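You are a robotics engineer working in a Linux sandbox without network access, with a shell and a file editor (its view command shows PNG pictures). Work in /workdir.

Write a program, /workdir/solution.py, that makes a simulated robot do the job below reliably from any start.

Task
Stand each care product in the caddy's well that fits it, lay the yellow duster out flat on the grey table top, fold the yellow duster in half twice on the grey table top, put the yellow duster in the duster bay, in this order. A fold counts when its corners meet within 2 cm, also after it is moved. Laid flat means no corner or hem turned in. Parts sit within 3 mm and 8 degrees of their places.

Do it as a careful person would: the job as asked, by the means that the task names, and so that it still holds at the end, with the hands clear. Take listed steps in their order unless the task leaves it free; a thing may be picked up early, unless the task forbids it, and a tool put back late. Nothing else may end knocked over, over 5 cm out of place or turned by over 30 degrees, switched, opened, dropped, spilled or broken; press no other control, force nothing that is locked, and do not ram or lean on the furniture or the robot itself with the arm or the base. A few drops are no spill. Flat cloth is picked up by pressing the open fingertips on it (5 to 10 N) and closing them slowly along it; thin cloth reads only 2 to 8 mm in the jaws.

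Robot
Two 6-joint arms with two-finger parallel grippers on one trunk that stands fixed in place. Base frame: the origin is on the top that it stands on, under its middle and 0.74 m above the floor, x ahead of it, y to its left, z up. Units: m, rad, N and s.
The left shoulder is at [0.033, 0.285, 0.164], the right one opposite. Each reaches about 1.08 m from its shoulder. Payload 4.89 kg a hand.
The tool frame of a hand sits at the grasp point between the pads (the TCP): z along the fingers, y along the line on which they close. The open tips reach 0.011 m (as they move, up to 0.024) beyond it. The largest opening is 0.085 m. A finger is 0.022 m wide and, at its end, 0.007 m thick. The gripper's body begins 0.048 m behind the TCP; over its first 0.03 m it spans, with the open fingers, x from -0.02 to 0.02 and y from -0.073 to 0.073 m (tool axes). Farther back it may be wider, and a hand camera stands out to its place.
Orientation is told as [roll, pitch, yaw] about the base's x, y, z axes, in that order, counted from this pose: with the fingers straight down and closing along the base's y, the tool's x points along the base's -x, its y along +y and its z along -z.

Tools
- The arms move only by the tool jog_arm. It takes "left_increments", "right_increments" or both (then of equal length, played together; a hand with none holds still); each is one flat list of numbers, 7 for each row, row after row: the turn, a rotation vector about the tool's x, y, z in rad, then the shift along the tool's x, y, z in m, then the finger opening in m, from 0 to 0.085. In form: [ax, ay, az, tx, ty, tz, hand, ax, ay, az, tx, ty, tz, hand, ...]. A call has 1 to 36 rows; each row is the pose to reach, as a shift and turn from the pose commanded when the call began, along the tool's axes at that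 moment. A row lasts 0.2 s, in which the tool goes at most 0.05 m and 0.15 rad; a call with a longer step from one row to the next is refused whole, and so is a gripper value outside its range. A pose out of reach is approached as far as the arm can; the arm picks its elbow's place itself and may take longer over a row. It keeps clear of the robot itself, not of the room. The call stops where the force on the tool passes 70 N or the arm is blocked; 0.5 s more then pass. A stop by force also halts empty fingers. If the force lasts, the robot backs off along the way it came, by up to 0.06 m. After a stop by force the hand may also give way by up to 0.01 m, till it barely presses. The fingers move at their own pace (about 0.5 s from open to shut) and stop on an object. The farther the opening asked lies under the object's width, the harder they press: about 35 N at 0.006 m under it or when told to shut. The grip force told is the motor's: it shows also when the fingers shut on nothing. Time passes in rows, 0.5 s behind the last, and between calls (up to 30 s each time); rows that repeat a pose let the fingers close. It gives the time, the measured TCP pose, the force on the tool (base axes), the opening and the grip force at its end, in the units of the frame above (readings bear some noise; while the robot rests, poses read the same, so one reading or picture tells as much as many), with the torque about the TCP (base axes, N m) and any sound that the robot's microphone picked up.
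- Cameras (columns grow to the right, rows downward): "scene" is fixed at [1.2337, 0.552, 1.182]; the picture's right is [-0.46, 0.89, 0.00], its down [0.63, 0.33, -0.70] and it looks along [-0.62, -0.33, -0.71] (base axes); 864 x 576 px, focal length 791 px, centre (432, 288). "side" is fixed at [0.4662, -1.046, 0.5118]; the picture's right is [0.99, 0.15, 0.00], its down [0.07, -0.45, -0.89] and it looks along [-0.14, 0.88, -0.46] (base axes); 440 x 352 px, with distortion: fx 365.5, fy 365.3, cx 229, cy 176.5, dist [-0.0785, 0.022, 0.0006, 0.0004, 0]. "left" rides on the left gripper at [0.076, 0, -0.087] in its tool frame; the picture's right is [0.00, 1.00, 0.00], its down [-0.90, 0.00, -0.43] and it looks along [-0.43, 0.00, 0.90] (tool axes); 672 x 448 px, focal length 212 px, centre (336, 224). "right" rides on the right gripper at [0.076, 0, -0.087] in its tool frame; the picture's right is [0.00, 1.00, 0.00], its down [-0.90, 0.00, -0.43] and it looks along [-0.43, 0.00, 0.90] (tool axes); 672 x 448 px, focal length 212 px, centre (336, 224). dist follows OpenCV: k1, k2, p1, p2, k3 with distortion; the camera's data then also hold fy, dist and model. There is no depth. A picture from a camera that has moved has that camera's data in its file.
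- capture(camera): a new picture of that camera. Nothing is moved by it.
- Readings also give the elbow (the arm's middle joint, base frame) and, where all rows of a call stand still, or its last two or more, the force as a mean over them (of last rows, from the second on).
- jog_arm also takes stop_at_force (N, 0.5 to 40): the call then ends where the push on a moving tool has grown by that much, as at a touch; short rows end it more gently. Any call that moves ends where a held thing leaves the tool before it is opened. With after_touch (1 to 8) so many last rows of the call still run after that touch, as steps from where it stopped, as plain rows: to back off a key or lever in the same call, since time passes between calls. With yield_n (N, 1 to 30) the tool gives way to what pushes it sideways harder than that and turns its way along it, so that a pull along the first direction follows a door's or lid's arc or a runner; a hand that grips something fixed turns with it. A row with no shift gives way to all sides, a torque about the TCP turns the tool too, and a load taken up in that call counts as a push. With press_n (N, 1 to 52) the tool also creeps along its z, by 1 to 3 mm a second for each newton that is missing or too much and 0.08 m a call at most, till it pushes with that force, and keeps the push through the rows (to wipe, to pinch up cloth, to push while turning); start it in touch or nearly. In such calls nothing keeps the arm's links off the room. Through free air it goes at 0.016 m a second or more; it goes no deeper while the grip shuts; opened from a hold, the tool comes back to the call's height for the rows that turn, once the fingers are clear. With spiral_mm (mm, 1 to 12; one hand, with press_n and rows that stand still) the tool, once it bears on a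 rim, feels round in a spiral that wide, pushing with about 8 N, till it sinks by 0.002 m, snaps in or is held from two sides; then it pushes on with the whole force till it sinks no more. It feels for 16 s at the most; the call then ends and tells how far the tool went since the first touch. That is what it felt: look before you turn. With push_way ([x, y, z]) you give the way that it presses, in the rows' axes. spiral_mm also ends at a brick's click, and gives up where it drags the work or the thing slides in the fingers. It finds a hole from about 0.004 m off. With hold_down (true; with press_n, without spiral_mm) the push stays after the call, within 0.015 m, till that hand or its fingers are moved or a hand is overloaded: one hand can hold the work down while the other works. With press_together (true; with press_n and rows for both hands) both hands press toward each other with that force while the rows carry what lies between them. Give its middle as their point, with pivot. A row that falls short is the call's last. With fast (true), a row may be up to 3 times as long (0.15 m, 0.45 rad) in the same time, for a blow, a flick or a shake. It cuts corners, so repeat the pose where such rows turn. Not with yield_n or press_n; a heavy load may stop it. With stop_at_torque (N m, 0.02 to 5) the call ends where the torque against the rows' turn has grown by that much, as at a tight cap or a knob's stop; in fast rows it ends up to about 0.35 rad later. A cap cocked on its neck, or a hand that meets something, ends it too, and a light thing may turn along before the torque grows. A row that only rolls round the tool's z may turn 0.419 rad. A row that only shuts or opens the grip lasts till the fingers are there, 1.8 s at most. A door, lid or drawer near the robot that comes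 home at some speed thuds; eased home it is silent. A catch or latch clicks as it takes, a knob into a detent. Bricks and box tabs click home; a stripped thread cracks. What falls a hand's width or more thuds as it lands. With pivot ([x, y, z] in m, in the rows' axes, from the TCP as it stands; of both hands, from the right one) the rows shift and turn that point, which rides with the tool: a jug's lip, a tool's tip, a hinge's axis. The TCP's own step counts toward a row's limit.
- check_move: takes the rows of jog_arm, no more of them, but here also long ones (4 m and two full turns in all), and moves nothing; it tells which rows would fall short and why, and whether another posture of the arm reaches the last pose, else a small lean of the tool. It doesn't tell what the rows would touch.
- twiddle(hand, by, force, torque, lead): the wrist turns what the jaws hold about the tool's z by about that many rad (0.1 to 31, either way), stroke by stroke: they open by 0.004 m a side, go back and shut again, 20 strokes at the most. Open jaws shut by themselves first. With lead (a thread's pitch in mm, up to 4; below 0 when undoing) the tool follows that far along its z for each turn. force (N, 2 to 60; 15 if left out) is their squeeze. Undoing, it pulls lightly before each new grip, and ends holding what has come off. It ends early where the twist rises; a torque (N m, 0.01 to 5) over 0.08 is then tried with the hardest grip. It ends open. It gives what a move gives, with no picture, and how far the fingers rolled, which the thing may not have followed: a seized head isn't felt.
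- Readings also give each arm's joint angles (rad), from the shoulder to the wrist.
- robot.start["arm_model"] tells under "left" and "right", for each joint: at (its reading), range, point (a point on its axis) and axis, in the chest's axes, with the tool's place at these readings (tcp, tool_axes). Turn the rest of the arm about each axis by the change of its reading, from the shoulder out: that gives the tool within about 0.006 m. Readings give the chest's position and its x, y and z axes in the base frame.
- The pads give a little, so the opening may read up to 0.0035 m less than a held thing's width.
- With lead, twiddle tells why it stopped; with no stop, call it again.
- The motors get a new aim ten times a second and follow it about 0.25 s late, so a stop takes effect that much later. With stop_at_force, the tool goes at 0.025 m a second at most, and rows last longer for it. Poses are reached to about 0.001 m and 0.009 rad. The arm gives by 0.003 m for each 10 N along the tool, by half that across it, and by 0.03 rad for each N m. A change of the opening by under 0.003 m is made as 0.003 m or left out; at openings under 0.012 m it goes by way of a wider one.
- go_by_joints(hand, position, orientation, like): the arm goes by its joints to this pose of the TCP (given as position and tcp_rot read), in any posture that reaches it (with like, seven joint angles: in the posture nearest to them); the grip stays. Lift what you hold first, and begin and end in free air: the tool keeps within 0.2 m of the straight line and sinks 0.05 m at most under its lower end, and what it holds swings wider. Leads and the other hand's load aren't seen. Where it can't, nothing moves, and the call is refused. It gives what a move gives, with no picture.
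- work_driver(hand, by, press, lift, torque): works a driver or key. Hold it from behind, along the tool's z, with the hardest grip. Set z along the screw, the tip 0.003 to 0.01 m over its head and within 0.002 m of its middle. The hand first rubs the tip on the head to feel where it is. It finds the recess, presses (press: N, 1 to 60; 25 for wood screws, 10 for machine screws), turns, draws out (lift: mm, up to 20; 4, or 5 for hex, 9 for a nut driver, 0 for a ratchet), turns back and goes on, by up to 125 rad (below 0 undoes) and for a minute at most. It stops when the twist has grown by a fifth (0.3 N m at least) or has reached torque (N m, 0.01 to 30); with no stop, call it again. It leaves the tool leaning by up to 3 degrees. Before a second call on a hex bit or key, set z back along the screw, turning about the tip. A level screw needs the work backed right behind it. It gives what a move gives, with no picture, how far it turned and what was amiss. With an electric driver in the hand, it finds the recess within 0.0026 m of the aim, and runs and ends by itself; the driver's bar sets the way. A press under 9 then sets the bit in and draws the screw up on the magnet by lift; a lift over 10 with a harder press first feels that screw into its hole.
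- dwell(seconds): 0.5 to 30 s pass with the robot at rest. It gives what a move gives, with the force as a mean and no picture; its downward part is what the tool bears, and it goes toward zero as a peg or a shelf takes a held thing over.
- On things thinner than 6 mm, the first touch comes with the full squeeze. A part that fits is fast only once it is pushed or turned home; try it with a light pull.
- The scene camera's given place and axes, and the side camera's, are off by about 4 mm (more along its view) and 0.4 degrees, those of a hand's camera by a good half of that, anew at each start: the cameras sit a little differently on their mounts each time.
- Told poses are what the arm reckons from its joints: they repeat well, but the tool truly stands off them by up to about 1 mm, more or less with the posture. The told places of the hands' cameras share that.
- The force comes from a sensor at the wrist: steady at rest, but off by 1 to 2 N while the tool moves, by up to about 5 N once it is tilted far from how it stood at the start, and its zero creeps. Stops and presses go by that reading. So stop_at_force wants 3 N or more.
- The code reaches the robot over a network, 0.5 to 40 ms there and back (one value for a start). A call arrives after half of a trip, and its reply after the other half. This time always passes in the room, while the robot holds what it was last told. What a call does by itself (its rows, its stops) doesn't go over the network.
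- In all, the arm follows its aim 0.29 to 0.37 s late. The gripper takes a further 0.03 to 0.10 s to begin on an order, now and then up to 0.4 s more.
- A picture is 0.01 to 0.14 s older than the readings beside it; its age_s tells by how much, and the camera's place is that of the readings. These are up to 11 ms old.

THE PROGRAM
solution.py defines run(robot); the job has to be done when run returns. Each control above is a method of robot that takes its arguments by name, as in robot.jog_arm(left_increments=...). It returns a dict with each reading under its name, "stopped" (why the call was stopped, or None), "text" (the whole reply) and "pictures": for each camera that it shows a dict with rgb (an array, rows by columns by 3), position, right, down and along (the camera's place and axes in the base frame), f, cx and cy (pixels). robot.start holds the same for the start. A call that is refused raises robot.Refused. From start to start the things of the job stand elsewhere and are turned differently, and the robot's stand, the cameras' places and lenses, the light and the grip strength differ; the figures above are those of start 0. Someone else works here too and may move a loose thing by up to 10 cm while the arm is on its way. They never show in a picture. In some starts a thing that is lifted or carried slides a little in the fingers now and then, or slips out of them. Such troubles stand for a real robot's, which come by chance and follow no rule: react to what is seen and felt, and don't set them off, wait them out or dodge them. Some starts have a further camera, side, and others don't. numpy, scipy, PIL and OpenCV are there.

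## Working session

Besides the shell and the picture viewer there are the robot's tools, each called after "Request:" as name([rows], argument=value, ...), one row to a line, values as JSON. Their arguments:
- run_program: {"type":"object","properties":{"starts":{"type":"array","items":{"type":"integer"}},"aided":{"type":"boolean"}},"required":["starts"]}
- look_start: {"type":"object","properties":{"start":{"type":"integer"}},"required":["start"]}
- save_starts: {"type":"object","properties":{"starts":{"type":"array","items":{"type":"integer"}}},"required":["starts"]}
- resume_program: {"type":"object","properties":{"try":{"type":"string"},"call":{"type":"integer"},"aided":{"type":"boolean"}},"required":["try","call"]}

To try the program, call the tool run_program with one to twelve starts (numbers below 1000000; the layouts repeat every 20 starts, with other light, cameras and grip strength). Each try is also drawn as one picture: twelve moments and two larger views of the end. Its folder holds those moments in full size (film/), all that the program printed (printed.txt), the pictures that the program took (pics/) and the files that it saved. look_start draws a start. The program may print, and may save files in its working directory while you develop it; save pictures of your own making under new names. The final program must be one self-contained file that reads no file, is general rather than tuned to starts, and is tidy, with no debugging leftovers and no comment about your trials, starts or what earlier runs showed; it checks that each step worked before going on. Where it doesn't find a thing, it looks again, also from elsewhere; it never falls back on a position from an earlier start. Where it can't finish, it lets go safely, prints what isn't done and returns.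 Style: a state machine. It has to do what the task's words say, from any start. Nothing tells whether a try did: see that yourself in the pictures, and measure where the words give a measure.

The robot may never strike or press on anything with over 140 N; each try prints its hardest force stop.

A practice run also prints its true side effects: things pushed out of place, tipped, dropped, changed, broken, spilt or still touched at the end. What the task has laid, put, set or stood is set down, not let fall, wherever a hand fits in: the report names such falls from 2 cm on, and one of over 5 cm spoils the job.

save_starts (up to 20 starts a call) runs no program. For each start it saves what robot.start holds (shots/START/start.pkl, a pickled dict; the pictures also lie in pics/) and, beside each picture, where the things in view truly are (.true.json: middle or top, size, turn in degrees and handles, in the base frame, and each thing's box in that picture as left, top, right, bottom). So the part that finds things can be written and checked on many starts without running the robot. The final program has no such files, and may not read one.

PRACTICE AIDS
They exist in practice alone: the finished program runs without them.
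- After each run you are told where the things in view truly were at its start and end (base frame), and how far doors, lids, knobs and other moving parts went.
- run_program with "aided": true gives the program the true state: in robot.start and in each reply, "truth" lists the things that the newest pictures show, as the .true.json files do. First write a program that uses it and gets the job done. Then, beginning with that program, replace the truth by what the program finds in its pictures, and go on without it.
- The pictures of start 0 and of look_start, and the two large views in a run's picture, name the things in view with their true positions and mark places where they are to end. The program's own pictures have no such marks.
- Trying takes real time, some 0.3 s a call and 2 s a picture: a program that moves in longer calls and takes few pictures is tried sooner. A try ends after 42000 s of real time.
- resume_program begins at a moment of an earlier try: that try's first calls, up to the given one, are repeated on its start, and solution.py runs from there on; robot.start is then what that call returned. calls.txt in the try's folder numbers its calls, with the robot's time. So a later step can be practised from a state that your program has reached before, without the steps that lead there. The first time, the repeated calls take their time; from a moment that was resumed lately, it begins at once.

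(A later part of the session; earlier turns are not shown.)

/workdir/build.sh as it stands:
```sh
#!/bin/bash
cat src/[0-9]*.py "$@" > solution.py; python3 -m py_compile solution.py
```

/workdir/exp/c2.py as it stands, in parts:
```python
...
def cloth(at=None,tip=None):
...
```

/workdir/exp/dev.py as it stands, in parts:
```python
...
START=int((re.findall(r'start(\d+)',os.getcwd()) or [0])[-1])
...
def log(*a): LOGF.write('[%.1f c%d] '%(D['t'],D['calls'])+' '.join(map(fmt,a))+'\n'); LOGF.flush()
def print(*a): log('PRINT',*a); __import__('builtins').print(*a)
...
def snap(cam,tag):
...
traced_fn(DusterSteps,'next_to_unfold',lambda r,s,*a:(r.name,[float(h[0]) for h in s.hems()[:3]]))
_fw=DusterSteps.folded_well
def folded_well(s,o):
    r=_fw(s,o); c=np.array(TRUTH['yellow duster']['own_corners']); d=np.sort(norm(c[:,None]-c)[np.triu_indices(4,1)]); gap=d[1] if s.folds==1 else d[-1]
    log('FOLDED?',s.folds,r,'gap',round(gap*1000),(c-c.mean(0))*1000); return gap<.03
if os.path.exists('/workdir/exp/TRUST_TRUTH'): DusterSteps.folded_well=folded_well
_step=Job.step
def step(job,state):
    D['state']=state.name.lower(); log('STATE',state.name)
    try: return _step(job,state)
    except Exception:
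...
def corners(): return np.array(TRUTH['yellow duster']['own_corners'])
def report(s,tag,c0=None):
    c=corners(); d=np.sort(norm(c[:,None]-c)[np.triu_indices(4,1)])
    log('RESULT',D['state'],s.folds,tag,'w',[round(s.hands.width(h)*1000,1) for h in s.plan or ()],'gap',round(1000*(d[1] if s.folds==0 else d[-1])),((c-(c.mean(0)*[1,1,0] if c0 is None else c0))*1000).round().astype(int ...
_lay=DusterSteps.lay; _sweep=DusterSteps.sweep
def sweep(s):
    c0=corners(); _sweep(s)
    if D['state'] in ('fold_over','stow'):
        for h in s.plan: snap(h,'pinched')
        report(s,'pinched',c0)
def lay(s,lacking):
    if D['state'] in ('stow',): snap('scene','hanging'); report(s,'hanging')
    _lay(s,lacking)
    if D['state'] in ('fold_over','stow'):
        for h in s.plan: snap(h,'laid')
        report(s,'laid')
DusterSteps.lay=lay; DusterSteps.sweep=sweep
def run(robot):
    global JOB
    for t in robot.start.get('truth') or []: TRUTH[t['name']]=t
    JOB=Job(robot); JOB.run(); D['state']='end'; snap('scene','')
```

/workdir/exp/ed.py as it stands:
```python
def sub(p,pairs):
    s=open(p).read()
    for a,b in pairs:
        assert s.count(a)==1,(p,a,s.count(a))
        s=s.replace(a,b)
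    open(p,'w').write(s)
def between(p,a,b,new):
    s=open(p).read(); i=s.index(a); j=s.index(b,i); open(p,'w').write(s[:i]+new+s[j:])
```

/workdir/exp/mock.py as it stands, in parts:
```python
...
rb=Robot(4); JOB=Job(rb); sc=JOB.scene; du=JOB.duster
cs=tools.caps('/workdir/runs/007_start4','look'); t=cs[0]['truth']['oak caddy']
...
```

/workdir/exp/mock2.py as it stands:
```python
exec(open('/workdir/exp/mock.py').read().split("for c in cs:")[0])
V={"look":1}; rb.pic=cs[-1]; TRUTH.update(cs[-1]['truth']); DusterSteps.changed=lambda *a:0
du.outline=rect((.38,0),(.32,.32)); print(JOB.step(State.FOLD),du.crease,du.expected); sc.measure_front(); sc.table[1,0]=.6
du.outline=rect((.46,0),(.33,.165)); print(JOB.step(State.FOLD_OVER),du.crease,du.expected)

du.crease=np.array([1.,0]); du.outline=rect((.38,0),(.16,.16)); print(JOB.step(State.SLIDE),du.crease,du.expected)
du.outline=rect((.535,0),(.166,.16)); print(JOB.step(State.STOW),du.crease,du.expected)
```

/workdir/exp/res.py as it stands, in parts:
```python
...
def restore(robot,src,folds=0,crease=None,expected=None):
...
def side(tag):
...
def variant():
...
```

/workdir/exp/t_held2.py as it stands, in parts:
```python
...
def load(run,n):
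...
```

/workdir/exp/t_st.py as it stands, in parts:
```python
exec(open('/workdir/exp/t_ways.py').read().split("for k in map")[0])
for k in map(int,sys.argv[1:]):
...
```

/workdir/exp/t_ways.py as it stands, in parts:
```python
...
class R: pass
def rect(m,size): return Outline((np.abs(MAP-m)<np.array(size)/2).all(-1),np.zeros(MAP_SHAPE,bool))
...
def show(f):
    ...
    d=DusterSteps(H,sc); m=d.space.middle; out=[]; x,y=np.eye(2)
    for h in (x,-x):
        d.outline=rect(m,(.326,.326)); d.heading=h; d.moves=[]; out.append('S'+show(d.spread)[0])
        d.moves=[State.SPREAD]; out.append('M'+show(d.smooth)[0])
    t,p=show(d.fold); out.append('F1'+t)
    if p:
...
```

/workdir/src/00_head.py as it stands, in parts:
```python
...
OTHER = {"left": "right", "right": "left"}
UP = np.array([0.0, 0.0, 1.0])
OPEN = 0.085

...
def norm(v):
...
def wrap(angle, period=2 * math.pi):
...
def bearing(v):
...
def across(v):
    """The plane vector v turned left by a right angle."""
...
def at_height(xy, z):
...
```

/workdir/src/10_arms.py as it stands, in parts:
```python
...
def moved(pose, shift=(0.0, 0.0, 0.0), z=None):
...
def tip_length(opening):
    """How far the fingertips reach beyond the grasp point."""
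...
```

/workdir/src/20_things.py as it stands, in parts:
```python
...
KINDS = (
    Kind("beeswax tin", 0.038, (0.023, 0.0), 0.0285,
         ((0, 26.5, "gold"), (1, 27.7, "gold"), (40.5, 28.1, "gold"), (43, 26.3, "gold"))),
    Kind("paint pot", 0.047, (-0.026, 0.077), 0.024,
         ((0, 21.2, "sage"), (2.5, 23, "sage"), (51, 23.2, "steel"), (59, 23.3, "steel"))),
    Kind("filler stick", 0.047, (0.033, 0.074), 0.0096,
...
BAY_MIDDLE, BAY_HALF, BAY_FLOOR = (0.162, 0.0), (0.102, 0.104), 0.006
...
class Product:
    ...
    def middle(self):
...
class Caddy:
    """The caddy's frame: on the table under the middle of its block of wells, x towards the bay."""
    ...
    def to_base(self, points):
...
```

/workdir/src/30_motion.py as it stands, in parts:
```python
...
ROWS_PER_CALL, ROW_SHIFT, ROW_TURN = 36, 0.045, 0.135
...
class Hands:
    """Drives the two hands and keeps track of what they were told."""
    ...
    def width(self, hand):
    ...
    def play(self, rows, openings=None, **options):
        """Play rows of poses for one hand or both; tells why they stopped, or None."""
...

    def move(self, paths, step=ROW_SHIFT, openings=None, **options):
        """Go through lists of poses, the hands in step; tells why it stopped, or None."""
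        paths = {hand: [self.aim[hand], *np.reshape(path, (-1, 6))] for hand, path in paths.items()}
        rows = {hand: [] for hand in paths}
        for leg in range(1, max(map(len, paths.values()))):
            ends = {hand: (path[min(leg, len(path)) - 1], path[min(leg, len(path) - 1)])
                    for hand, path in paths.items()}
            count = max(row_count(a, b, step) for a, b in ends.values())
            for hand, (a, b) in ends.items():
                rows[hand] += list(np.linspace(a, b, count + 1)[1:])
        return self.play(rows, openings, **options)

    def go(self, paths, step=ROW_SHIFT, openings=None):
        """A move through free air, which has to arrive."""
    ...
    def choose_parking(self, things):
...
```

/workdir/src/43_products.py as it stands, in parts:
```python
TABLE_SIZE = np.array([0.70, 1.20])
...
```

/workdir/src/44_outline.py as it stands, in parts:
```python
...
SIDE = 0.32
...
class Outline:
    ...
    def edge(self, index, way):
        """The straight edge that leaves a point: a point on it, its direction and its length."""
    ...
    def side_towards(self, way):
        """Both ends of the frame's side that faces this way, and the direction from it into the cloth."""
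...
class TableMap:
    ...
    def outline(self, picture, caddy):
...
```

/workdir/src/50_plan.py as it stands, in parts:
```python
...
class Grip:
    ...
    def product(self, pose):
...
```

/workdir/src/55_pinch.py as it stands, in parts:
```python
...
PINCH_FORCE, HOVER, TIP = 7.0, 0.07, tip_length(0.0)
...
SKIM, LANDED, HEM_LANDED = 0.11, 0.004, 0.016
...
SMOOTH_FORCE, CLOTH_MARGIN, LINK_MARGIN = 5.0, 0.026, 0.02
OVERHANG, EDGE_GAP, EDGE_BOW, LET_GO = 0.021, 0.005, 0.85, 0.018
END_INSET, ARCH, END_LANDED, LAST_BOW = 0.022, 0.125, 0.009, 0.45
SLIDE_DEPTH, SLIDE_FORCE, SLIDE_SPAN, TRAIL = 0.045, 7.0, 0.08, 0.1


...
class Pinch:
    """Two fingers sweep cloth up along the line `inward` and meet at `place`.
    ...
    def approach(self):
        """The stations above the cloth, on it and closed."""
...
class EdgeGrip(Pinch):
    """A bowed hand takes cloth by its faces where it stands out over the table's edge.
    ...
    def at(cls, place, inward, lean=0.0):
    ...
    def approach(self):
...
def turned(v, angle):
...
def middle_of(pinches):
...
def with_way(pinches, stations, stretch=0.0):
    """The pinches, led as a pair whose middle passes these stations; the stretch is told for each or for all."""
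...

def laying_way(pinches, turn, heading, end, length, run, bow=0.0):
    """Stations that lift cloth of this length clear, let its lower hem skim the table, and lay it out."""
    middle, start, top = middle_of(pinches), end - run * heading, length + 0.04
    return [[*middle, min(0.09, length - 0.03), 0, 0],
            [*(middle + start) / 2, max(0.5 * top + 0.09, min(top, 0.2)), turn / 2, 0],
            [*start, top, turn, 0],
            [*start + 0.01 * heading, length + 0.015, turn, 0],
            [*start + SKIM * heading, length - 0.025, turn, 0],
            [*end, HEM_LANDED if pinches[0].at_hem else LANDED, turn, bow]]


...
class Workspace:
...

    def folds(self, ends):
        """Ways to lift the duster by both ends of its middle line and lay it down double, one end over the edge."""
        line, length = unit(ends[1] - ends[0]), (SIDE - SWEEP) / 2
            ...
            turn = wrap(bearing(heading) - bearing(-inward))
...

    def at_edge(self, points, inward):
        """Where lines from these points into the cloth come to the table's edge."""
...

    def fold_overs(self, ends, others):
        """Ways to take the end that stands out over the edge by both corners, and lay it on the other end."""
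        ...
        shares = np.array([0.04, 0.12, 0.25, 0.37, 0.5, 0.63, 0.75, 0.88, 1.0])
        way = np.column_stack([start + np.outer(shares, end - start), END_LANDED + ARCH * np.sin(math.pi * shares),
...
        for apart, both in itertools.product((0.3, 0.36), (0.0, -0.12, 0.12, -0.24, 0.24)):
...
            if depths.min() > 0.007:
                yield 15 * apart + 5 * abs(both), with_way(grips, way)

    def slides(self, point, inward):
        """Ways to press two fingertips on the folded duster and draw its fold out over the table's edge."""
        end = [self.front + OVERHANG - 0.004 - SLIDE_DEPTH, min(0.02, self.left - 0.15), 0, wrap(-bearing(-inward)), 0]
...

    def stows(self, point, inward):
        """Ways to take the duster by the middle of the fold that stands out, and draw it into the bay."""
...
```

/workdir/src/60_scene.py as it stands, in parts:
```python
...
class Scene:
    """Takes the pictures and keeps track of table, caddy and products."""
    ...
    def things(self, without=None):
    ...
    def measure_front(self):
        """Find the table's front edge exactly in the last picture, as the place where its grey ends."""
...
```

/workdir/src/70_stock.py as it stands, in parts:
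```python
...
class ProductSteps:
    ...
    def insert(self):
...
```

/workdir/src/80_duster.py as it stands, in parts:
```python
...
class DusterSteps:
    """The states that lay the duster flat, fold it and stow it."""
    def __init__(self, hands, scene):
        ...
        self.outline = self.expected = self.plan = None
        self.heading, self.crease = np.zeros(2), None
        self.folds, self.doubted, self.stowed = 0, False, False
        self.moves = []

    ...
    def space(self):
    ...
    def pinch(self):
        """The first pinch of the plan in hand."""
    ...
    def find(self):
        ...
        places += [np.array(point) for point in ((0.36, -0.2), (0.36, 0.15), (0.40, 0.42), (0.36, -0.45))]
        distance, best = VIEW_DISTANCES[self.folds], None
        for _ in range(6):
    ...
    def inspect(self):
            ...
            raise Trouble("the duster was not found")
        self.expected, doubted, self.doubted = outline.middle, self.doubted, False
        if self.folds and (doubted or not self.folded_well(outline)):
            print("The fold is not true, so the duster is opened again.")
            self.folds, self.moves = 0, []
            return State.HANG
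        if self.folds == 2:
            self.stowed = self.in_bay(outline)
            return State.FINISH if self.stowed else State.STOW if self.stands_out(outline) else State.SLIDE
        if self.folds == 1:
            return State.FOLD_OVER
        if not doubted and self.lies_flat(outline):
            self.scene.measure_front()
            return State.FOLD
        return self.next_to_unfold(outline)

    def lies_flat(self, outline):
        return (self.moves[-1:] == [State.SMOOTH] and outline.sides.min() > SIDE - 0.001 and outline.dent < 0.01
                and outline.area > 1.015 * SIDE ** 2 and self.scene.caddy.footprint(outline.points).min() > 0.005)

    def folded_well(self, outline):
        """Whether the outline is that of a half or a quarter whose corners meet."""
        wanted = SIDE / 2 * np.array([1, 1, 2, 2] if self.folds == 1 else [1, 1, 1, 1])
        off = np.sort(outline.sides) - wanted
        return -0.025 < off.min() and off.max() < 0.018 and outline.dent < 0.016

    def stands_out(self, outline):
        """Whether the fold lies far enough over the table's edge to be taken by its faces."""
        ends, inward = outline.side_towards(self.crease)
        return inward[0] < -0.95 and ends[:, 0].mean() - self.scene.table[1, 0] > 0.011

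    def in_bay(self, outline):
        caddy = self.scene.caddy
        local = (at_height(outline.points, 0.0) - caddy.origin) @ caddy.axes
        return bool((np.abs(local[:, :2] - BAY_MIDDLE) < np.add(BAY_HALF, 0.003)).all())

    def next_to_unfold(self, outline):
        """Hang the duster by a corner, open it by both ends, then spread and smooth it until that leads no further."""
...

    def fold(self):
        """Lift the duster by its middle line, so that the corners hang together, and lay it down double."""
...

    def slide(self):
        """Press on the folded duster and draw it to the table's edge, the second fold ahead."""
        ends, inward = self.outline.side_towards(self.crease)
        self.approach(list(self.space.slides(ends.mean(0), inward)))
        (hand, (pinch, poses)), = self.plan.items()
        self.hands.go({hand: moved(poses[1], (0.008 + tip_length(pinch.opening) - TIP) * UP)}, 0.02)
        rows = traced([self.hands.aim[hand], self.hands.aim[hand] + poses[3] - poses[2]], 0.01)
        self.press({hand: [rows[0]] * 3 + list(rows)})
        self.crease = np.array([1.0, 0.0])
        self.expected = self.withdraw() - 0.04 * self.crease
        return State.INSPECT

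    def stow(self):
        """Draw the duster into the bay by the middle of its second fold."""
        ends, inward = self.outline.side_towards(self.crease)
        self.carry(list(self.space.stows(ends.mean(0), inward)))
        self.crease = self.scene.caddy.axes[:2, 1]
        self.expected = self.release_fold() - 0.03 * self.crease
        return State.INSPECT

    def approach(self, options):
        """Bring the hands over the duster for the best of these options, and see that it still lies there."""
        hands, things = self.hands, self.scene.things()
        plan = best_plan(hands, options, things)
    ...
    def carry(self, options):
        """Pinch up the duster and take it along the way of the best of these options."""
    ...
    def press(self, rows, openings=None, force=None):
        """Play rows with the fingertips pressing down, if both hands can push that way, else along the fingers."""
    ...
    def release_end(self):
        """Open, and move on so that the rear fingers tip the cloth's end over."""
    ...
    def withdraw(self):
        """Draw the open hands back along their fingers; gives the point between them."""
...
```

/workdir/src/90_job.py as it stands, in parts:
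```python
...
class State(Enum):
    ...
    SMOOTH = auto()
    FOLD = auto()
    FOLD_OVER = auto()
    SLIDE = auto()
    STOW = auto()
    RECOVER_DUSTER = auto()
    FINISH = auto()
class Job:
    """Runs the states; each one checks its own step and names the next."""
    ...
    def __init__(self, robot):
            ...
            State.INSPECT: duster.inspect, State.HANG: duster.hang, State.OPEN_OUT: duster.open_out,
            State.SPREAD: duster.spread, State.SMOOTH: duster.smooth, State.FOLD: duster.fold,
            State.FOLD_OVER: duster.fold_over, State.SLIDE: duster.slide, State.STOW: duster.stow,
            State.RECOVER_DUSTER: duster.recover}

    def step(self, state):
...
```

```bash
cd /workdir; python3 - <<'E'
import sys; sys.path.insert(0,'exp')
from ed import *
P='src/55_pinch.py'
between(P,"    def folds(self, ends):","    def at_edge(",'''    def slides(self, ends, inward, folds):
        """The way to press open fingertips on the duster and slide it until this side stands out over the edge."""
        spots = np.array(SLIDE_SPOTS[folds])
        pinches = [Pinch(ends.mean(0) + depth * inward + aside * across(inward), across(inward), SLIDE_SPAN, False)
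                   for depth, aside in spots]
        y = min((0.0, -0.015, 0.02)[folds], self.left - (0.22, 0.15, 0.15)[folds])
        start, end = middle_of(pinches), np.array([self.front + OVERHANGS[folds] - spots[:, 0].mean(), y])
        turn = wrap(-bearing(-inward))
        turned_at = end - (0.025 * abs(turn), 0)
        way = [[*start + share * (turned_at - start), 0, share * turn, 0] for share in np.arange(1, 7) / 6]
        return abs(turn), with_way(pinches, way + [[*end, 0, turn, 0]])

''')
between(P,"    def slides(self, point, inward):","    def stows(","")
sub(P,[("OVERHANG, EDGE_GAP, EDGE_BOW, LET_GO = 0.021,","OVERHANGS, EDGE_GAP, EDGE_BOW, LET_GO = (0.021, 0.021, 0.017),"),
("SLIDE_DEPTH, SLIDE_FORCE, SLIDE_SPAN, TRAIL = 0.045, 7.0, 0.08, 0.1\n","SLIDE_SPAN, TRAIL = 0.08, 0.1\nSLIDE_SPOTS = ([(0.04, 0.105), (0.04, -0.105)], [(0.04, 0.0), (SIDE - 0.035, 0.0)], [(0.045, 0.0)])\n"),
("""        for apart, both in itertools.product((0.3, 0.36), (0.0, -0.12, 0.12, -0.24, 0.24)):
""","""        for apart, both in itertools.product((0.1, 0.2, 0.3, 0.36), (0.0, -0.12, 0.12, -0.24, 0.24)):
"""),
("[*end, HEM_LANDED if pinches[0].at_hem else LANDED, turn, bow]]","[*end, HEM_LANDED, turn, 0]]"),("def laying_way(pinches, turn, heading, end, length, run, bow=0.0):","def laying_way(pinches, turn, heading, end, length, run):"),
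])
P='src/30_motion.py'
sub(P,[('''    def move(self, paths, step=ROW_SHIFT, openings=None, **options):
        """Go through lists of poses, the hands in step; tells why it stopped, or None."""
''','''    def rows_through(self, paths, step):
        """The rows that go through lists of poses, the hands in step."""
'''),('''        return self.play(rows, openings, **options)
''','''        return rows

    def move(self, paths, step=ROW_SHIFT, openings=None, **options):
        return self.play(self.rows_through(paths, step), openings, **options)
''')])
P='src/80_duster.py'
between(P,"        self.expected, doubted, self.doubted = outline.middle","    def lies_flat(",'''        self.expected, doubted, self.doubted = outline.middle, self.doubted, False
        if self.folds is None:
            if doubted or not self.lies_flat(outline):
                return self.next_to_unfold(outline)
            self.scene.measure_front()
            self.folds = 0
        elif doubted or not self.folded_well(outline):
            print("The fold is not true, so the duster is opened again.")
            self.folds, self.moves = None, []
            return State.HANG
        self.stowed = self.folds == 2 and self.in_bay(outline)
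        if self.stowed:
            return State.FINISH
        if not self.stands_out(outline):
            return State.SLIDE
        return State.STOW if self.folds == 2 else State.FOLD

''')
between(P,"    def folded_well(","    def in_bay(",'''    def folded_well(self, outline):
        """Whether the outline is that of the whole, a half or a quarter whose corners meet."""
        off = np.sort(outline.sides) - SIDE / 2 * np.array([[2, 2, 2, 2], [1, 1, 2, 2], [1, 1, 1, 1]][self.folds])
        return -0.025 < off.min() and off.max() < 0.018 and outline.dent < 0.016

    def sides_to_take(self):
        """The sides by which the duster may be taken next, as their ends and the direction into the cloth."""
        ways = [AHEAD] if not self.folds else [self.crease] if self.folds == 2 else across(np.outer((1, -1), self.crease))
        return [self.outline.side_towards(way) for way in ways]

    def stands_out(self, outline):
        """Whether a side to be taken lies far enough over the table's edge for a finger to get under it."""
        wanted = self.scene.table[1, 0] + OVERHANGS[self.folds]
        return any(np.abs(ends[:, 0] - wanted).max() < 0.014 and abs(ends[:, 0].mean() - wanted) < 0.008
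                   for ends, _ in self.sides_to_take())

''')
between(P,"    def fold(self):","    def stow(self):",'''    def slide(self):
        """Press on the duster and slide it until the side to be taken next stands out over the table's edge."""
        hands = self.hands
        self.approach([self.space.slides(*side, self.folds) for side in self.sides_to_take()])
        height = 0.004 + 0.002 * self.folds + tip_length(SLIDE_SPAN) - TIP
        hands.go({hand: moved(poses[1], height * UP) for hand, (_, poses) in self.plan.items()}, 0.02)
        paths = {hand: hands.aim[hand] + poses[[2, 2, 2, *range(2, len(poses))]] - poses[2]
                 for hand, (_, poses) in self.plan.items()}
        self.press(hands.rows_through(paths, 0.01))
        self.crease = turned(self.crease, self.pinch.way[-1, 3])
        self.expected = self.withdraw() - (0.12, 0.0, 0.04)[self.folds] * AHEAD
        return State.INSPECT

    def fold(self):
        """Take the side that stands out over the table's edge and lay it on the opposite side."""
        ends, inward = self.outline.side_towards(AHEAD)
        self.carry(list(self.space.fold_overs(ends, self.outline.side_towards(inward)[0][::-1])))
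        self.crease = self.pinch.outward
        self.expected = self.release_end() + 0.1 * self.crease
        self.folds += 1
        return State.INSPECT

''')
sub(P,[("self.heading, self.crease = np.zeros(2), None\n        self.folds, self.doubted, self.stowed = 0, False, False","self.heading, self.crease = np.zeros(2), np.zeros(2)\n        self.folds, self.doubted, self.stowed = None, False, False"),
("VIEW_DISTANCES[self.folds], None","VIEW_DISTANCES[self.folds or 0], None")])
sub('src/00_head.py',[("UP = np.array([0.0, 0.0, 1.0])\n","UP, AHEAD = np.array([0.0, 0.0, 1.0]), np.array([1.0, 0.0])\n")])
P='src/90_job.py'
sub(P,[("    FOLD = auto()\n    FOLD_OVER = auto()\n    SLIDE = auto()\n","    SLIDE = auto()\n    FOLD = auto()\n"),
("""State.SMOOTH: duster.smooth, State.FOLD: duster.fold,
            State.FOLD_OVER: duster.fold_over, State.SLIDE: duster.slide, State.STOW: duster.stow,
            State.RECOVER_DUSTER: duster.recover}""","""State.SMOOTH: duster.smooth, State.SLIDE: duster.slide,
            State.FOLD: duster.fold, State.STOW: duster.stow, State.RECOVER_DUSTER: duster.recover}""")])
s=open('exp/t_ways.py').read(); i=s.index("    t,p=show(d.fold)")
open('exp/t_ways.py','w').write(s[:i].replace("for h in (x,-x):","for h in (x,-x) if len(sys.argv)==2 else ():")+'''    F=sc.table[1,0]; d.folds=0; d.outline=rect(m,(.326,.326)); t,p=show(d.slide); out.append('SL'+t); Y=lambda p:np.mean([q.way[-1,1] for q,_ in p.values()])
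    if p: y0=Y(p); d.outline=rect((F+.02-.163,y0),(.326,.326)); t,p=show(d.fold); out.append('F1'+t)
    if p: d.folds=1; d.crease=x; d.outline=rect((F+.02-.326+.082,y0),(.165,.326)); t,p=show(d.slide); out.append('SL'+t)
    if p: y0=Y(p); d.outline=rect((F+.02-.163,y0),(.326,.165)); t,p=show(d.fold); out.append('F2'+t)
    if p: d.folds=2; d.outline=rect((F+.02-.326+.085,y0),(.17,.165)); t,p=show(d.slide); out.append('SL'+t)
    if p: d.outline=rect((F+.017-.085,Y(p)),(.17,.165)); t,p=show(d.stow); out.append('ST'+t)
    print(k,m.round(2),' '.join(out),flush=True)
''')
E
./build.sh; python3 exp/t_ways.py 19 0 4 1 6 11
```

```text
19 [0.38 0.  ] SLrl[0,0|0.58,0.00 t0.0 b0.0] F1rl[0.1,-0.1|0.31,0.00 t0.0 b-0.5] SLlr[0,0|0.46,-0.01 t-1.6 b0.0] F2rl[0.2,-0.2|0.31,-0.02 t0.0 b-0.5] SLr[0|0.57,0.02 t0.0 b0.0] STl[-0.35|0.44,0.40 t1.6 b0.3]
0 [0.38 0.  ] SLrl[0,0|0.58,0.00 t0.0 b0.0] F1rl[0.1,-0.1|0.31,0.00 t0.0 b-0.5] SLlr[0,0|0.46,-0.01 t-1.6 b0.0] F2rl[0.2,-0.2|0.31,-0.02 t0.0 b-0.5] SLr[0|0.57,0.02 t0.0 b0.0] STl[-0.35|0.44,0.45 t1.6 b0.3]
4 [0.38 0.  ] SLrl[0,0|0.58,0.00 t0.0 b0.0] F1rl[0.1,-0.1|0.31,0.00 t0.0 b-0.5] SLlr[0,0|0.46,-0.01 t-1.6 b0.0] F2rl[0.2,-0.2|0.31,-0.02 t0.0 b-0.5] SLr[0|0.57,0.02 t0.0 b0.0] STl[-0.35|0.44,0.50 t1.6 b0.3]
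1 [ 0.38 -0.05] SLrl[0,0|0.58,-0.05 t0.0 b0.0] F1NONE(0s)
6 [ 0.38 -0.1 ] SLrl[0,0|0.58,-0.10 t0.0 b0.0] F1NONE(0s)
11 [ 0.33 -0.05] SLrl[0,0|0.53,-0.05 t0.0 b0.0] F1NONE(0s)
```

```bash
cd /workdir; cat > exp/t_f1.py <<'E'
exec(open('/workdir/exp/t_ways.py').read().split("for k in map")[0])
for k in map(int,sys.argv[1:]):
    r=R(); r.start=pickle.load(open(f'/workdir/shots/{k}/start.pkl','rb')); H=Hands(r)
    T={t['name']:t for f in glob.glob(f'/workdir/shots/{k}/**/*.true.json',recursive=True) for t in json.load(open(f))['things']}
    top=np.array(T['grey table top']['top'][:2]) if 'grey table top' in T else np.array(T['oak caddy']['centre'][:2])-(.135,.33)
    sc=Scene(H); sc.table=np.array([top-TABLE_SIZE/2,top+TABLE_SIZE/2]); sc.caddy=Caddy(at_height(top+(0.03,0.33),0.),0.); sc.seated=list(KINDS); H.choose_parking(sc.things())
    d=DusterSteps(H,sc); d.folds=0; F=sc.table[1,0]; print(k,'left',round(d.space.left,3),'front',F)
    for LAST_BOW in (.45,.3,.15,0):
        print('  bow',LAST_BOW,end='')
        for y in d.space.middle[1]+np.array([0.02,0,-.03,-.06,-.09]):
            d.outline=rect((F+.02-.163,y),(.326,.326)); print('   %.2f'%y,show(d.fold)[0].split('|')[0],end='')
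        print()
E
python3 exp/t_f1.py 19 1 6 11
```

```text
19 left 0.22 front 0.6
  bow 0.45   0.02 rl[0.22,0.02   0.00 rl[0.1,-0.1   -0.03 rl[-0.02,-0.22   -0.06 rl[-0.14,-0.34   -0.09 NONE(0s)
  bow 0.3   0.02 rl[0.1,-0.1   0.00 rl[0.1,-0.1   -0.03 rl[0.1,-0.1   -0.06 rl[-0.02,-0.22   -0.09 rl[-0.14,-0.34
  bow 0.15   0.02 rl[0.1,-0.1   0.00 rl[0.1,-0.1   -0.03 rl[0.1,-0.1   -0.06 rl[0.1,-0.1   -0.09 rl[0.1,-0.1
  bow 0   0.02 rl[0.1,-0.1   0.00 rl[0.1,-0.1   -0.03 rl[0.1,-0.1   -0.06 rl[0.1,-0.1   -0.09 rl[0.1,-0.1
1 left 0.17 front 0.6
  bow 0.45   -0.03 NONE(0s)   -0.05 NONE(0s)   -0.08 NONE(0s)   -0.11 NONE(0s)   -0.14 NONE(0s)
  bow 0.3   -0.03 rl[0.1,-0.1   -0.05 rl[-0.02,-0.22   -0.08 rl[-0.14,-0.34   -0.11 NONE(0s)   -0.14 NONE(0s)
  bow 0.15   -0.03 rl[0.1,-0.1   -0.05 rl[0.1,-0.1   -0.08 rl[0.1,-0.1   -0.11 rl[-0.02,-0.22   -0.14 rl[-0.14,-0.34
  bow 0   -0.03 rl[0.1,-0.1   -0.05 rl[0.1,-0.1   -0.08 rl[0.1,-0.1   -0.11 rl[0.1,-0.1   -0.14 rl[0.1,-0.1
6 left 0.12 front 0.6
  bow 0.45   -0.08 NONE(0s)   -0.10 NONE(0s)   -0.13 NONE(0s)   -0.16 NONE(0s)   -0.19 NONE(0s)
  bow 0.3   -0.08 NONE(0s)   -0.10 NONE(0s)   -0.13 NONE(0s)   -0.16 NONE(0s)   -0.19 NONE(0s)
  bow 0.15   -0.08 rl[0.1,-0.1   -0.10 rl[-0.02,-0.22   -0.13 rl[-0.14,-0.34   -0.16 rl[-0.14,-0.34   -0.19 NONE(0s)
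  bow 0   -0.08 rl[0.1,-0.1   -0.10 rl[0.1,-0.1   -0.13 rl[0.1,-0.1   -0.16 rl[-0.02,-0.22   -0.19 rl[-0.02,-0.22
11 left 0.17 front 0.55
  bow 0.45   -0.03 NONE(0s)   -0.05 NONE(0s)   -0.08 NONE(0s)   -0.11 NONE(0s)   -0.14 NONE(0s)
  bow 0.3   -0.03 rl[-0.02,-0.22   -0.05 NONE(0s)   -0.08 NONE(0s)   -0.11 NONE(0s)   -0.14 NONE(0s)
  bow 0.15   -0.03 rl[0.1,-0.1   -0.05 rl[-0.02,-0.22   -0.08 rl[-0.02,-0.22   -0.11 rl[-0.14,-0.34   -0.14 NONE(0s)
  bow 0   -0.03 rl[0.1,-0.1   -0.05 rl[0.1,-0.1   -0.08 rl[0.1,-0.1   -0.11 rl[-0.02,-0.22   -0.14 rl[-0.02,-0.22
```

```bash
cd /workdir; python3 - <<'E'
import sys; sys.path.insert(0,'exp')
from ed import *
P='src/55_pinch.py'
between(P,"        way = np.column_stack([start + np.outer(shares","    def stows(",'''        way = np.column_stack([start + np.outer(shares, end - start), END_LANDED + ARCH * np.sin(math.pi * shares),
                               turn * shares, np.interp(shares, (0.04, 0.5, 0.88), (EDGE_BOW, 0.0, -LAST_BOW))])
        for bow, apart, both in itertools.product((0.0, 0.15, 0.3, LAST_BOW), (0.1, 0.22, 0.34), np.arange(-2, 3) * 0.12):
            grips = [EdgeGrip.at(hold, inward, side * apart + both) for hold, side in zip(holds, (1, -1))]
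            stations = np.maximum(way, [-np.inf] * 4 + [-bow])
            if depths.min() > 0.007:
                yield 6 * apart + 5 * abs(both) + 8 * (LAST_BOW - bow), with_way(grips, stations)

''')
sub(P,[("self.left - (0.22, 0.15, 0.15)[folds])","self.left - (0.2, 0.15, 0.15)[folds])"),
("[[*start + share * (turned_at - start), 0,","[[*start + share ** 2 * (turned_at - start), 0,")])
E
./build.sh; time python3 exp/t_ways.py 19 0 4 1 5 6 11; cat exp/mock.py | head -30
```

```text
19 [0.38 0.  ] SLrl[0,0|0.58,0.00 t0.0 b0.0] F1rl[0.1,-0.1|0.31,0.00 t0.0 b-0.5] SLlr[0,0|0.46,-0.01 t-1.6 b0.0] F2rl[0.22,-0.22|0.31,-0.02 t0.0 b-0.5] SLr[0|0.57,0.02 t0.0 b0.0] STl[-0.35|0.44,0.40 t1.6 b0.3]
0 [0.38 0.  ] SLrl[0,0|0.58,0.00 t0.0 b0.0] F1rl[0.1,-0.1|0.31,0.00 t0.0 b-0.5] SLlr[0,0|0.46,-0.01 t-1.6 b0.0] F2rl[0.22,-0.22|0.31,-0.02 t0.0 b-0.5] SLr[0|0.57,0.02 t0.0 b0.0] STl[-0.35|0.44,0.45 t1.6 b0.3]
4 [0.38 0.  ] SLrl[0,0|0.58,0.00 t0.0 b0.0] F1rl[0.1,-0.1|0.31,0.00 t0.0 b-0.5] SLlr[0,0|0.46,-0.01 t-1.6 b0.0] F2rl[0.22,-0.22|0.31,-0.02 t0.0 b-0.5] SLr[0|0.57,0.02 t0.0 b0.0] STl[-0.35|0.44,0.50 t1.6 b0.3]
1 [ 0.38 -0.05] SLrl[0,0|0.58,-0.03 t0.0 b0.0] F1rl[0.1,-0.1|0.31,-0.03 t0.0 b-0.3] SLlr[0,0|0.46,-0.01 t-1.6 b0.0] F2rl[0.22,-0.22|0.31,-0.02 t0.0 b-0.5] SLr[0|0.57,0.02 t0.0 b0.0] STl[-0.35|0.44,0.35 t1.6 b0.3]
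5 [ 0.38 -0.05] SLrl[0,0|0.58,-0.03 t0.0 b0.0] F1rl[0.1,-0.1|0.31,-0.03 t0.0 b-0.3] SLlr[0,0|0.46,-0.01 t-1.6 b0.0] F2rl[0.22,-0.22|0.31,-0.02 t0.0 b-0.5] SLr[0|0.57,0.02 t0.0 b0.0] STl[-0.35|0.44,0.35 t1.6 b0.3]
6 [ 0.38 -0.1 ] SLrl[0,0|0.58,-0.08 t0.0 b0.0] F1rl[0.1,-0.1|0.31,-0.08 t0.0 b-0.1] SLlr[0,0|0.46,-0.03 t-1.6 b0.0] F2rl[0.34,-0.34|0.31,-0.03 t0.0 b-0.5] SLr[0|0.57,-0.03 t0.0 b0.0] STr[0.35|0.44,0.30 t1.6 b0.1]
11 [ 0.33 -0.05] SLrl[0,0|0.53,-0.03 t0.0 b0.0] F1rl[-0.02,-0.22|0.26,-0.03 t0.0 b-0.3] SLlr[0,0|0.41,-0.01 t-1.6 b0.0] F2rl[0.22,-0.22|0.26,-0.02 t0.0 b-0.5] SLr[0|0.52,0.02 t0.0 b0.0] STl[0|0.39,0.35 t1.6 b0.5]
import os,sys,glob,pickle,numpy as np,tools,cv2
os.makedirs('/tmp/mock_start4',exist_ok=True); os.chdir('/tmp/mock_start4'); os.system('rm -f *')
exec(compile(open('/workdir/solution.py').read(),'solution.py','exec'),globals())
class Robot:
    class Refused(Exception): pass
    def __init__(s,k):
        s.start=pickle.load(open(f'/workdir/shots/{k}/start.pkl','rb')); s.r={q:v for q,v in s.start.items() if q!='pictures'}; s.pic=None
    def jog_arm(s,**a):
        for h in HANDS:
            if h+'_increments' not in a: continue
            R=np.reshape(a[h+'_increments'],(-1,7)); assert 1<=len(R)<=36
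            Q=np.vstack([np.zeros(7),R]); rot=Rotation.from_rotvec(Q[:,:3])
            assert norm(np.diff(Q[:,3:6],axis=0)).max()<=.05 and (rot[:-1].inv()*rot[1:]).magnitude().max()<=.15,(h,R)
            r,p,y=s.r[h+'_tcp_rot']; A=tool_axes(make_pose((0,0,0),y,p,r)); s.r[h+'_position']=s.r[h+'_position']+A@R[-1,3:6]
            s.r[h+'_tcp_rot']=Rotation.from_matrix(A@rot[-1].as_matrix()@FINGERS_DOWN).as_euler('ZYX')[::-1]; s.r[h+'_width']=max(R[-1,6],.002)
        s.r['time']+=.5+.2*len(R); return dict(s.r,stopped=None)
    def capture(s,camera): return dict(s.r,stopped=None,pictures={camera:s.pic})
time.sleep=lambda t:None
rb=Robot(4); JOB=Job(rb); sc=JOB.scene; du=JOB.duster
cs=tools.caps('/workdir/runs/007_start4','look'); t=cs[0]['truth']['oak caddy']
sc.caddy=Caddy(at_height(np.array(t['centre'][:2])-(.105,0),0.),0.); top=sc.caddy.origin[:2]-(.03,.33); sc.table=np.array([top-TABLE_SIZE/2,top+TABLE_SIZE/2]); sc.seated=list(KINDS)
Job.step=lambda j,st:(D.update(state=st.name.lower()),log('STATE',st.name),_step(j,st))[2]
def rect(m,size):
    return Outline((np.abs(MAP-m)<np.array(size)/2).all(-1),np.zeros(MAP_SHAPE,bool))
for c in cs:
    rb.pic=c; TRUTH.update(c['truth']); st=JOB.step(State.INSPECT); print(st,JOB.step(st))
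DusterSteps.changed=lambda *a:0
for k in range(6):
    du.outline=rect((.38,0),(.32,.32)); print(JOB.step(State.SPREAD))
du.outline=rect((.38,0),(.32,.32)); print(JOB.step(State.SMOOTH),JOB.step(State.SMOOTH));print(JOB.step(State.FOLD),du.crease,du.expected)
real	0m3.996s
user	0m4.053s
sys	0m0.136s
```

```bash
cd /workdir; python3 - <<'E'
import sys; sys.path.insert(0,'exp')
from ed import *
P='exp/dev.py'
between(P,"_fw=DusterSteps.folded_well","_step=Job.step",'''_fw=DusterSteps.folded_well
def true_gap(folds):
    c=corners(); d=np.sort(norm(c[:,None]-c)[np.triu_indices(4,1)]); return 0 if not folds else d[1] if folds==1 else d[-1]
def folded_well(s,o):
    r=_fw(s,o); c=corners(); gap=true_gap(s.folds)
    log('FOLDED?',s.folds,r,'gap',round(gap*1000),'sides',(o.sides*1000).round(),'dent',round(o.dent*1000),'top',TRUTH['yellow duster'].get('top_z'),(c*1000).round().astype(int).tolist())
    return gap<.045 if os.path.exists('/workdir/exp/TRUST_TRUTH') else r
DusterSteps.folded_well=folded_well
''')
between(P,"def report(s,tag","def run(robot):",'''def report(s,tag,c0=None):
    c=corners()
    log('RESULT',D['state'],s.folds,tag,'w',[round(s.hands.width(h)*1000,1) for h in s.plan or ()],((c-(0 if c0 is None else c0))*1000).round().astype(int).tolist())
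_lay=DusterSteps.lay; _sweep=DusterSteps.sweep; _withdraw=DusterSteps.withdraw
def sweep(s):
    c0=corners(); _sweep(s)
    if D['state'] in ('fold','stow'):
        for h in s.plan: snap(h,'pinched')
        report(s,'pinched',c0)
def lay(s,lacking):
    _lay(s,lacking)
    if D['state'] in ('fold','stow'):
        for h in s.plan: snap(h,'laid')
        report(s,'laid')
def withdraw(s):
    if D['state'] in ('fold',):
        for h in s.plan: snap(h,'released')
        report(s,'released')
    return _withdraw(s)
DusterSteps.lay=lay; DusterSteps.sweep=sweep; DusterSteps.withdraw=withdraw
''')
open('exp/x22.py','w').write('''def run(robot):
    global V
    V=variant(); globals().update({k:v for k,v in V.items() if k.isupper()})
    restore(robot,'062_start%d'%START,None,(0,0),np.array([.375,0.])); s=JOB.duster; s.moves=[State.SMOOTH]
    st=State.INSPECT
    for _ in range(V.get('steps',17)):
        if st in (State.HANG,State.FINISH): break
        st=JOB.step(st)
    side('end')
''')
open('exp/mock2.py','w').write('''exec(open('/workdir/exp/mock.py').read().split("for c in cs:")[0])
rb.pic=cs[-1]; TRUTH.update(cs[-1]['truth']); DusterSteps.changed=lambda *a:0; Scene.measure_front=lambda s:0; du.moves=[State.SMOOTH]; sc.table[1,0]=.6
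if 'true_gap' in globals(): true_gap=lambda f:0
for m,size in (((.38,0),(.326,.326)),((.457,0),(.326,.326)),((.38,0),(.165,.326)),((.457,-.01),(.326,.165)),((.38,0),(.17,.165)),((.532,.02),(.17,.165)),(sc.caddy.to_base((*BAY_MIDDLE,0))[:2],(.165,.165))):
    DusterSteps.find=lambda s:rect(m,size); st=JOB.step(State.INSPECT); print(st,st is not State.FINISH and JOB.step(st),du.folds,du.crease,du.expected)
''')
E
echo "a=1" > exp/queue.txt; ./build.sh exp/dev.py exp/res.py exp/x22.py; PYTHONPATH=$PYTHONPATH:/workdir python3 exp/mock2.py; grep -A12 CRASH /tmp/mock_start4/log.txt; grep "press_n" /tmp/mock_start4/log.txt | cut -c1-200
```

```text
State.SLIDE State.INSPECT 0 [0. 0.] [ 4.61000000e-01 -6.24500451e-17]
State.FOLD State.INSPECT 1 [ 1. -0.] [0.37144446 0.        ]
State.SLIDE State.INSPECT 1 [ 6.123234e-17 -1.000000e+00] [ 0.4585 -0.015 ]
State.FOLD State.INSPECT 2 [ 1. -0.] [ 0.37164716 -0.00975   ]
State.SLIDE State.INSPECT 2 [1. 0.] [0.532 0.02 ]
State.STOW State.INSPECT 2 [0. 1.] [0.43363694 0.47927058]
State.FINISH False 2 [0. 1.] [0.44175 0.42975]
[7.3 c4]   jog 16 {'press_n': 7.0}  l [0.581, 0.105, 0.0165, 0.0, 0.0, -0.0] w 0.08 F [0.0, 0.0, 0.0] r [0.581, -0.105, 0.0165, -0.0, 0.0, 0.0] w 0.08 F [0.0, 0.0, 0.0]
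[36.8 c23]   jog 32 {'press_n': 7.0}  l [0.581, -0.015, 0.0206, 0.0, 0.0, -0.0] w 0.08 F [0.0, 0.0, 0.0] r [0.336, -0.015, 0.0206, -0.0, 0.0, -0.0] w 0.08 F [0.0, 0.0, 0.0]
[66.3 c44]   jog 24 {'press_n': 7.0}  l [0.572, 0.02, 0.0226, 0.0, 0.0, -0.0] w 0.08 F [0.0, 0.0, 0.0]
```

Request:
resume_program(try="062_start19", call=172, aided=true)

```text
start 19: the program ran to its end; ended at 433 s after 71 calls; force stops 0; side effects: none; picture: runs/080_start19/film.png
truly, at the start (base frame, m): oak oil bottle middle [0.39, -0.302, 0.053], turned -90.0 degrees; touch-up paint pot middle [0.503, -0.133, 0.03], turned -31.0 degrees; wax brush middle [0.332, -0.246, 0.053], turned 77.0 degrees; scratch pen middle [0.276, -0.241, 0.038], turned 125.0 degrees; beeswax tin middle [0.123, -0.178, 0.022], turned 69.0 degrees; glue bottle middle [0.195, -0.288, 0.044], turned 85.0 degrees; wax filler stick middle [0.469, -0.42, 0.03], turned -134.0 degrees; yellow duster middle [0.408, -0.003, 0.016], its own corners [[0.422, -0.109, 0.001], [0.369, 0.0, 0.001], [0.432, 0.117, 0.001], [0.494, -0.067, 0.001]], 32% lying open; grey table top top [0.25, 0.0, 0.0], turned 90.0 degrees; duster bay top [0.442, 0.33, 0.006], turned 90.0 degrees; oak caddy middle [0.385, 0.33, 0.017], turned 90.0 degrees
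truly, at the end (base frame, m): oak oil bottle middle [0.251, 0.249, 0.059], turned -89.0 degrees; touch-up paint pot middle [0.255, 0.408, 0.036], turned -30.0 degrees; wax brush middle [0.242, 0.305, 0.059], turned 18.0 degrees; scratch pen middle [0.242, 0.349, 0.044], turned 6.0 degrees; beeswax tin middle [0.302, 0.33, 0.028], turned 55.0 degrees; glue bottle middle [0.311, 0.256, 0.05], turned 39.0 degrees; wax filler stick middle [0.313, 0.403, 0.036], turned -180.0 degrees; yellow duster middle [0.432, 0.331, 0.01], its own corners [[0.351, 0.263, 0.007], [0.355, 0.263, 0.02], [0.353, 0.252, 0.01], [0.346, 0.262, 0.009]], 27% lying open; grey table top top [0.25, 0.0, 0.0], turned 90.0 degrees; duster bay top [0.442, 0.33, 0.006], turned 90.0 degrees; oak caddy middle [0.385, 0.33, 0.017], turned 90.0 degrees
slide: stopped in row 3 (left hand): the held thing left the tool; the commanded pose is now the measured one
```

```bash
cd /workdir; grep -E "RESULT|PRINT|press_n|CRASH|FOLDED|STATE [^I]" runs/080_start19/log.txt | cut -c1-300; ls runs/080_start19 | grep cap | tr '\n' ' '
```

```text
[317.9 c2] STATE SLIDE
[327.1 c6]   jog 14 {'press_n': 7.0}  l [0.5814, 0.1047, 0.0141, 0.0, 0.002, -0.002] w 0.081 F [-2.5, -0.6, 7.1] r [0.5802, -0.1045, 0.0137, -0.007, -0.002, -0.004] w 0.0807 F [-2.7, 0.0, 7.7]
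[331.6 c9] FOLDED? 0 True gap 0 sides [322.0, 318.0, 324.0, 326.0] dent 8 top 0.007 [[294, -161, 1], [298, 158, 1], [615, 164, -8], [621, -161, -4]]
[331.6 c9] STATE FOLD
[341.1 c15] RESULT fold 0 pinched w [1.9, 1.5] [[5, -4, 0], [1, -1, 0], [1, -1, 22], [-1, 1, 22]]
[346.6 c19] RESULT fold 0 laid w [1.5, 1.5] [[298, -164, 1], [298, 157, 1], [302, 164, 26], [306, -159, 32]]
[348.8 c22] RESULT fold 0 released w [17.8, 17.8] [[299, -164, 1], [297, 157, 1], [295, 165, 8], [290, -159, 1]]
[353.6 c25] FOLDED? 1 True gap 11 sides [166.0, 331.0, 161.0, 328.0] dent 4 top 0.016 [[299, -164, 1], [297, 157, 1], [295, 165, 8], [290, -159, 1]]
[353.6 c25] STATE SLIDE
[366.8 c29]   jog 34 {'press_n': 7.0}  l [0.5813, -0.0145, 0.0146, -0.005, -0.002, 0.0] w 0.081 F [-2.7, 0.2, 7.4] r [0.336, -0.0144, 0.0141, -0.002, 0.009, 0.002] w 0.0807 F [-2.2, 1.4, 5.9]
[368.0 c30] PRINT slide: stopped in row 3 (left hand): the held thing left the tool; the commanded pose is now the measured one
[368.0 c30] STATE RECOVER_DUSTER
[373.6 c34] FOLDED? 1 True gap 15 sides [164.0, 326.0, 161.0, 329.0] dent 6 top 0.016 [[291, 65, 1], [609, 65, -9], [621, 68, -1], [297, 73, 1]]
[373.6 c34] STATE FOLD
[382.9 c40] RESULT fold 1 pinched w [2.2, 2.2] [[2, 1, 0], [4, 1, 21], [-2, -2, 21], [2, 2, 0]]
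[388.2 c44] RESULT fold 1 laid w [2.2, 2.2] [[290, 65, 1], [300, 68, 25], [297, 68, 30], [293, 74, 1]]
[391.3 c47] RESULT fold 1 released w [18.5, 18.5] [[290, 67, 1], [292, 68, 13], [278, 69, 3], [294, 76, 1]]
[396.3 c50] FOLDED? 2 True gap 18 sides [170.0, 167.0, 165.0, 171.0] dent 7 top 0.022 [[290, 67, 1], [292, 68, 13], [278, 69, 3], [294, 76, 1]]
[396.3 c50] STATE SLIDE
[406.2 c54]   jog 26 {'press_n': 7.0}  r [0.5717, 0.0207, 0.0155, -0.005, 0.006, 0.0] w 0.0803 F [-2.7, 0.3, 6.9]
[409.1 c57] FOLDED? 2 True gap 18 sides [167.0, 166.0, 172.0, 169.0] dent 7 top 0.023 [[454, 98, 1], [457, 99, 13], [443, 100, 3], [459, 108, 1]]
[409.1 c57] STATE STOW
[418.6 c62] RESULT stow 2 pinched w [3.0] [[0, 0, 0], [1, 0, 0], [2, 0, 0], [0, 0, 0]]
[427.5 c65] RESULT stow 2 laid w [3.0] [[351, 262, 7], [355, 263, 20], [353, 251, 10], [347, 261, 9]]
[432.4 c69] FOLDED? 2 True gap 15 sides [168.0, 167.0, 162.0, 167.0] dent 7 top 0.028 [[351, 263, 7], [355, 263, 20], [353, 252, 10], [346, 262, 9]]
cap_001_inspect.pkl cap_002_slide.pkl cap_003_inspect.pkl cap_004_fold.pkl cap_005_fold_pinched.pkl cap_006_fold_pinched.pkl cap_007_fold_laid.pkl cap_008_fold_laid.pkl cap_009_fold_released.pkl cap_010_fold_released.pkl cap_011_inspect.pkl cap_012_slide.pkl cap_013_inspect.pkl cap_014_fold.pkl cap_015_fold_pinched.pkl cap_016_fold_pinched.pkl cap_017_fold_laid.pkl cap_018_fold_laid.pkl cap_019_fold_released.pkl cap_020_fold_released.pkl cap_021_inspect.pkl cap_022_slide.pkl cap_023_inspect.pkl cap_024_stow.pkl cap_025_stow_pinched.pkl cap_026_stow_laid.pkl cap_027_inspect.pkl cap_028_inspect_end.pkl cap_029_inspect_end.pkl 
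```

```bash
cd /workdir; python3 raw.py 4 440 080_19:4,5,6,7,8,9,10,11,13,14,15,16,17,18,19,20,21,22,26,27
```

```text
(no output)
```

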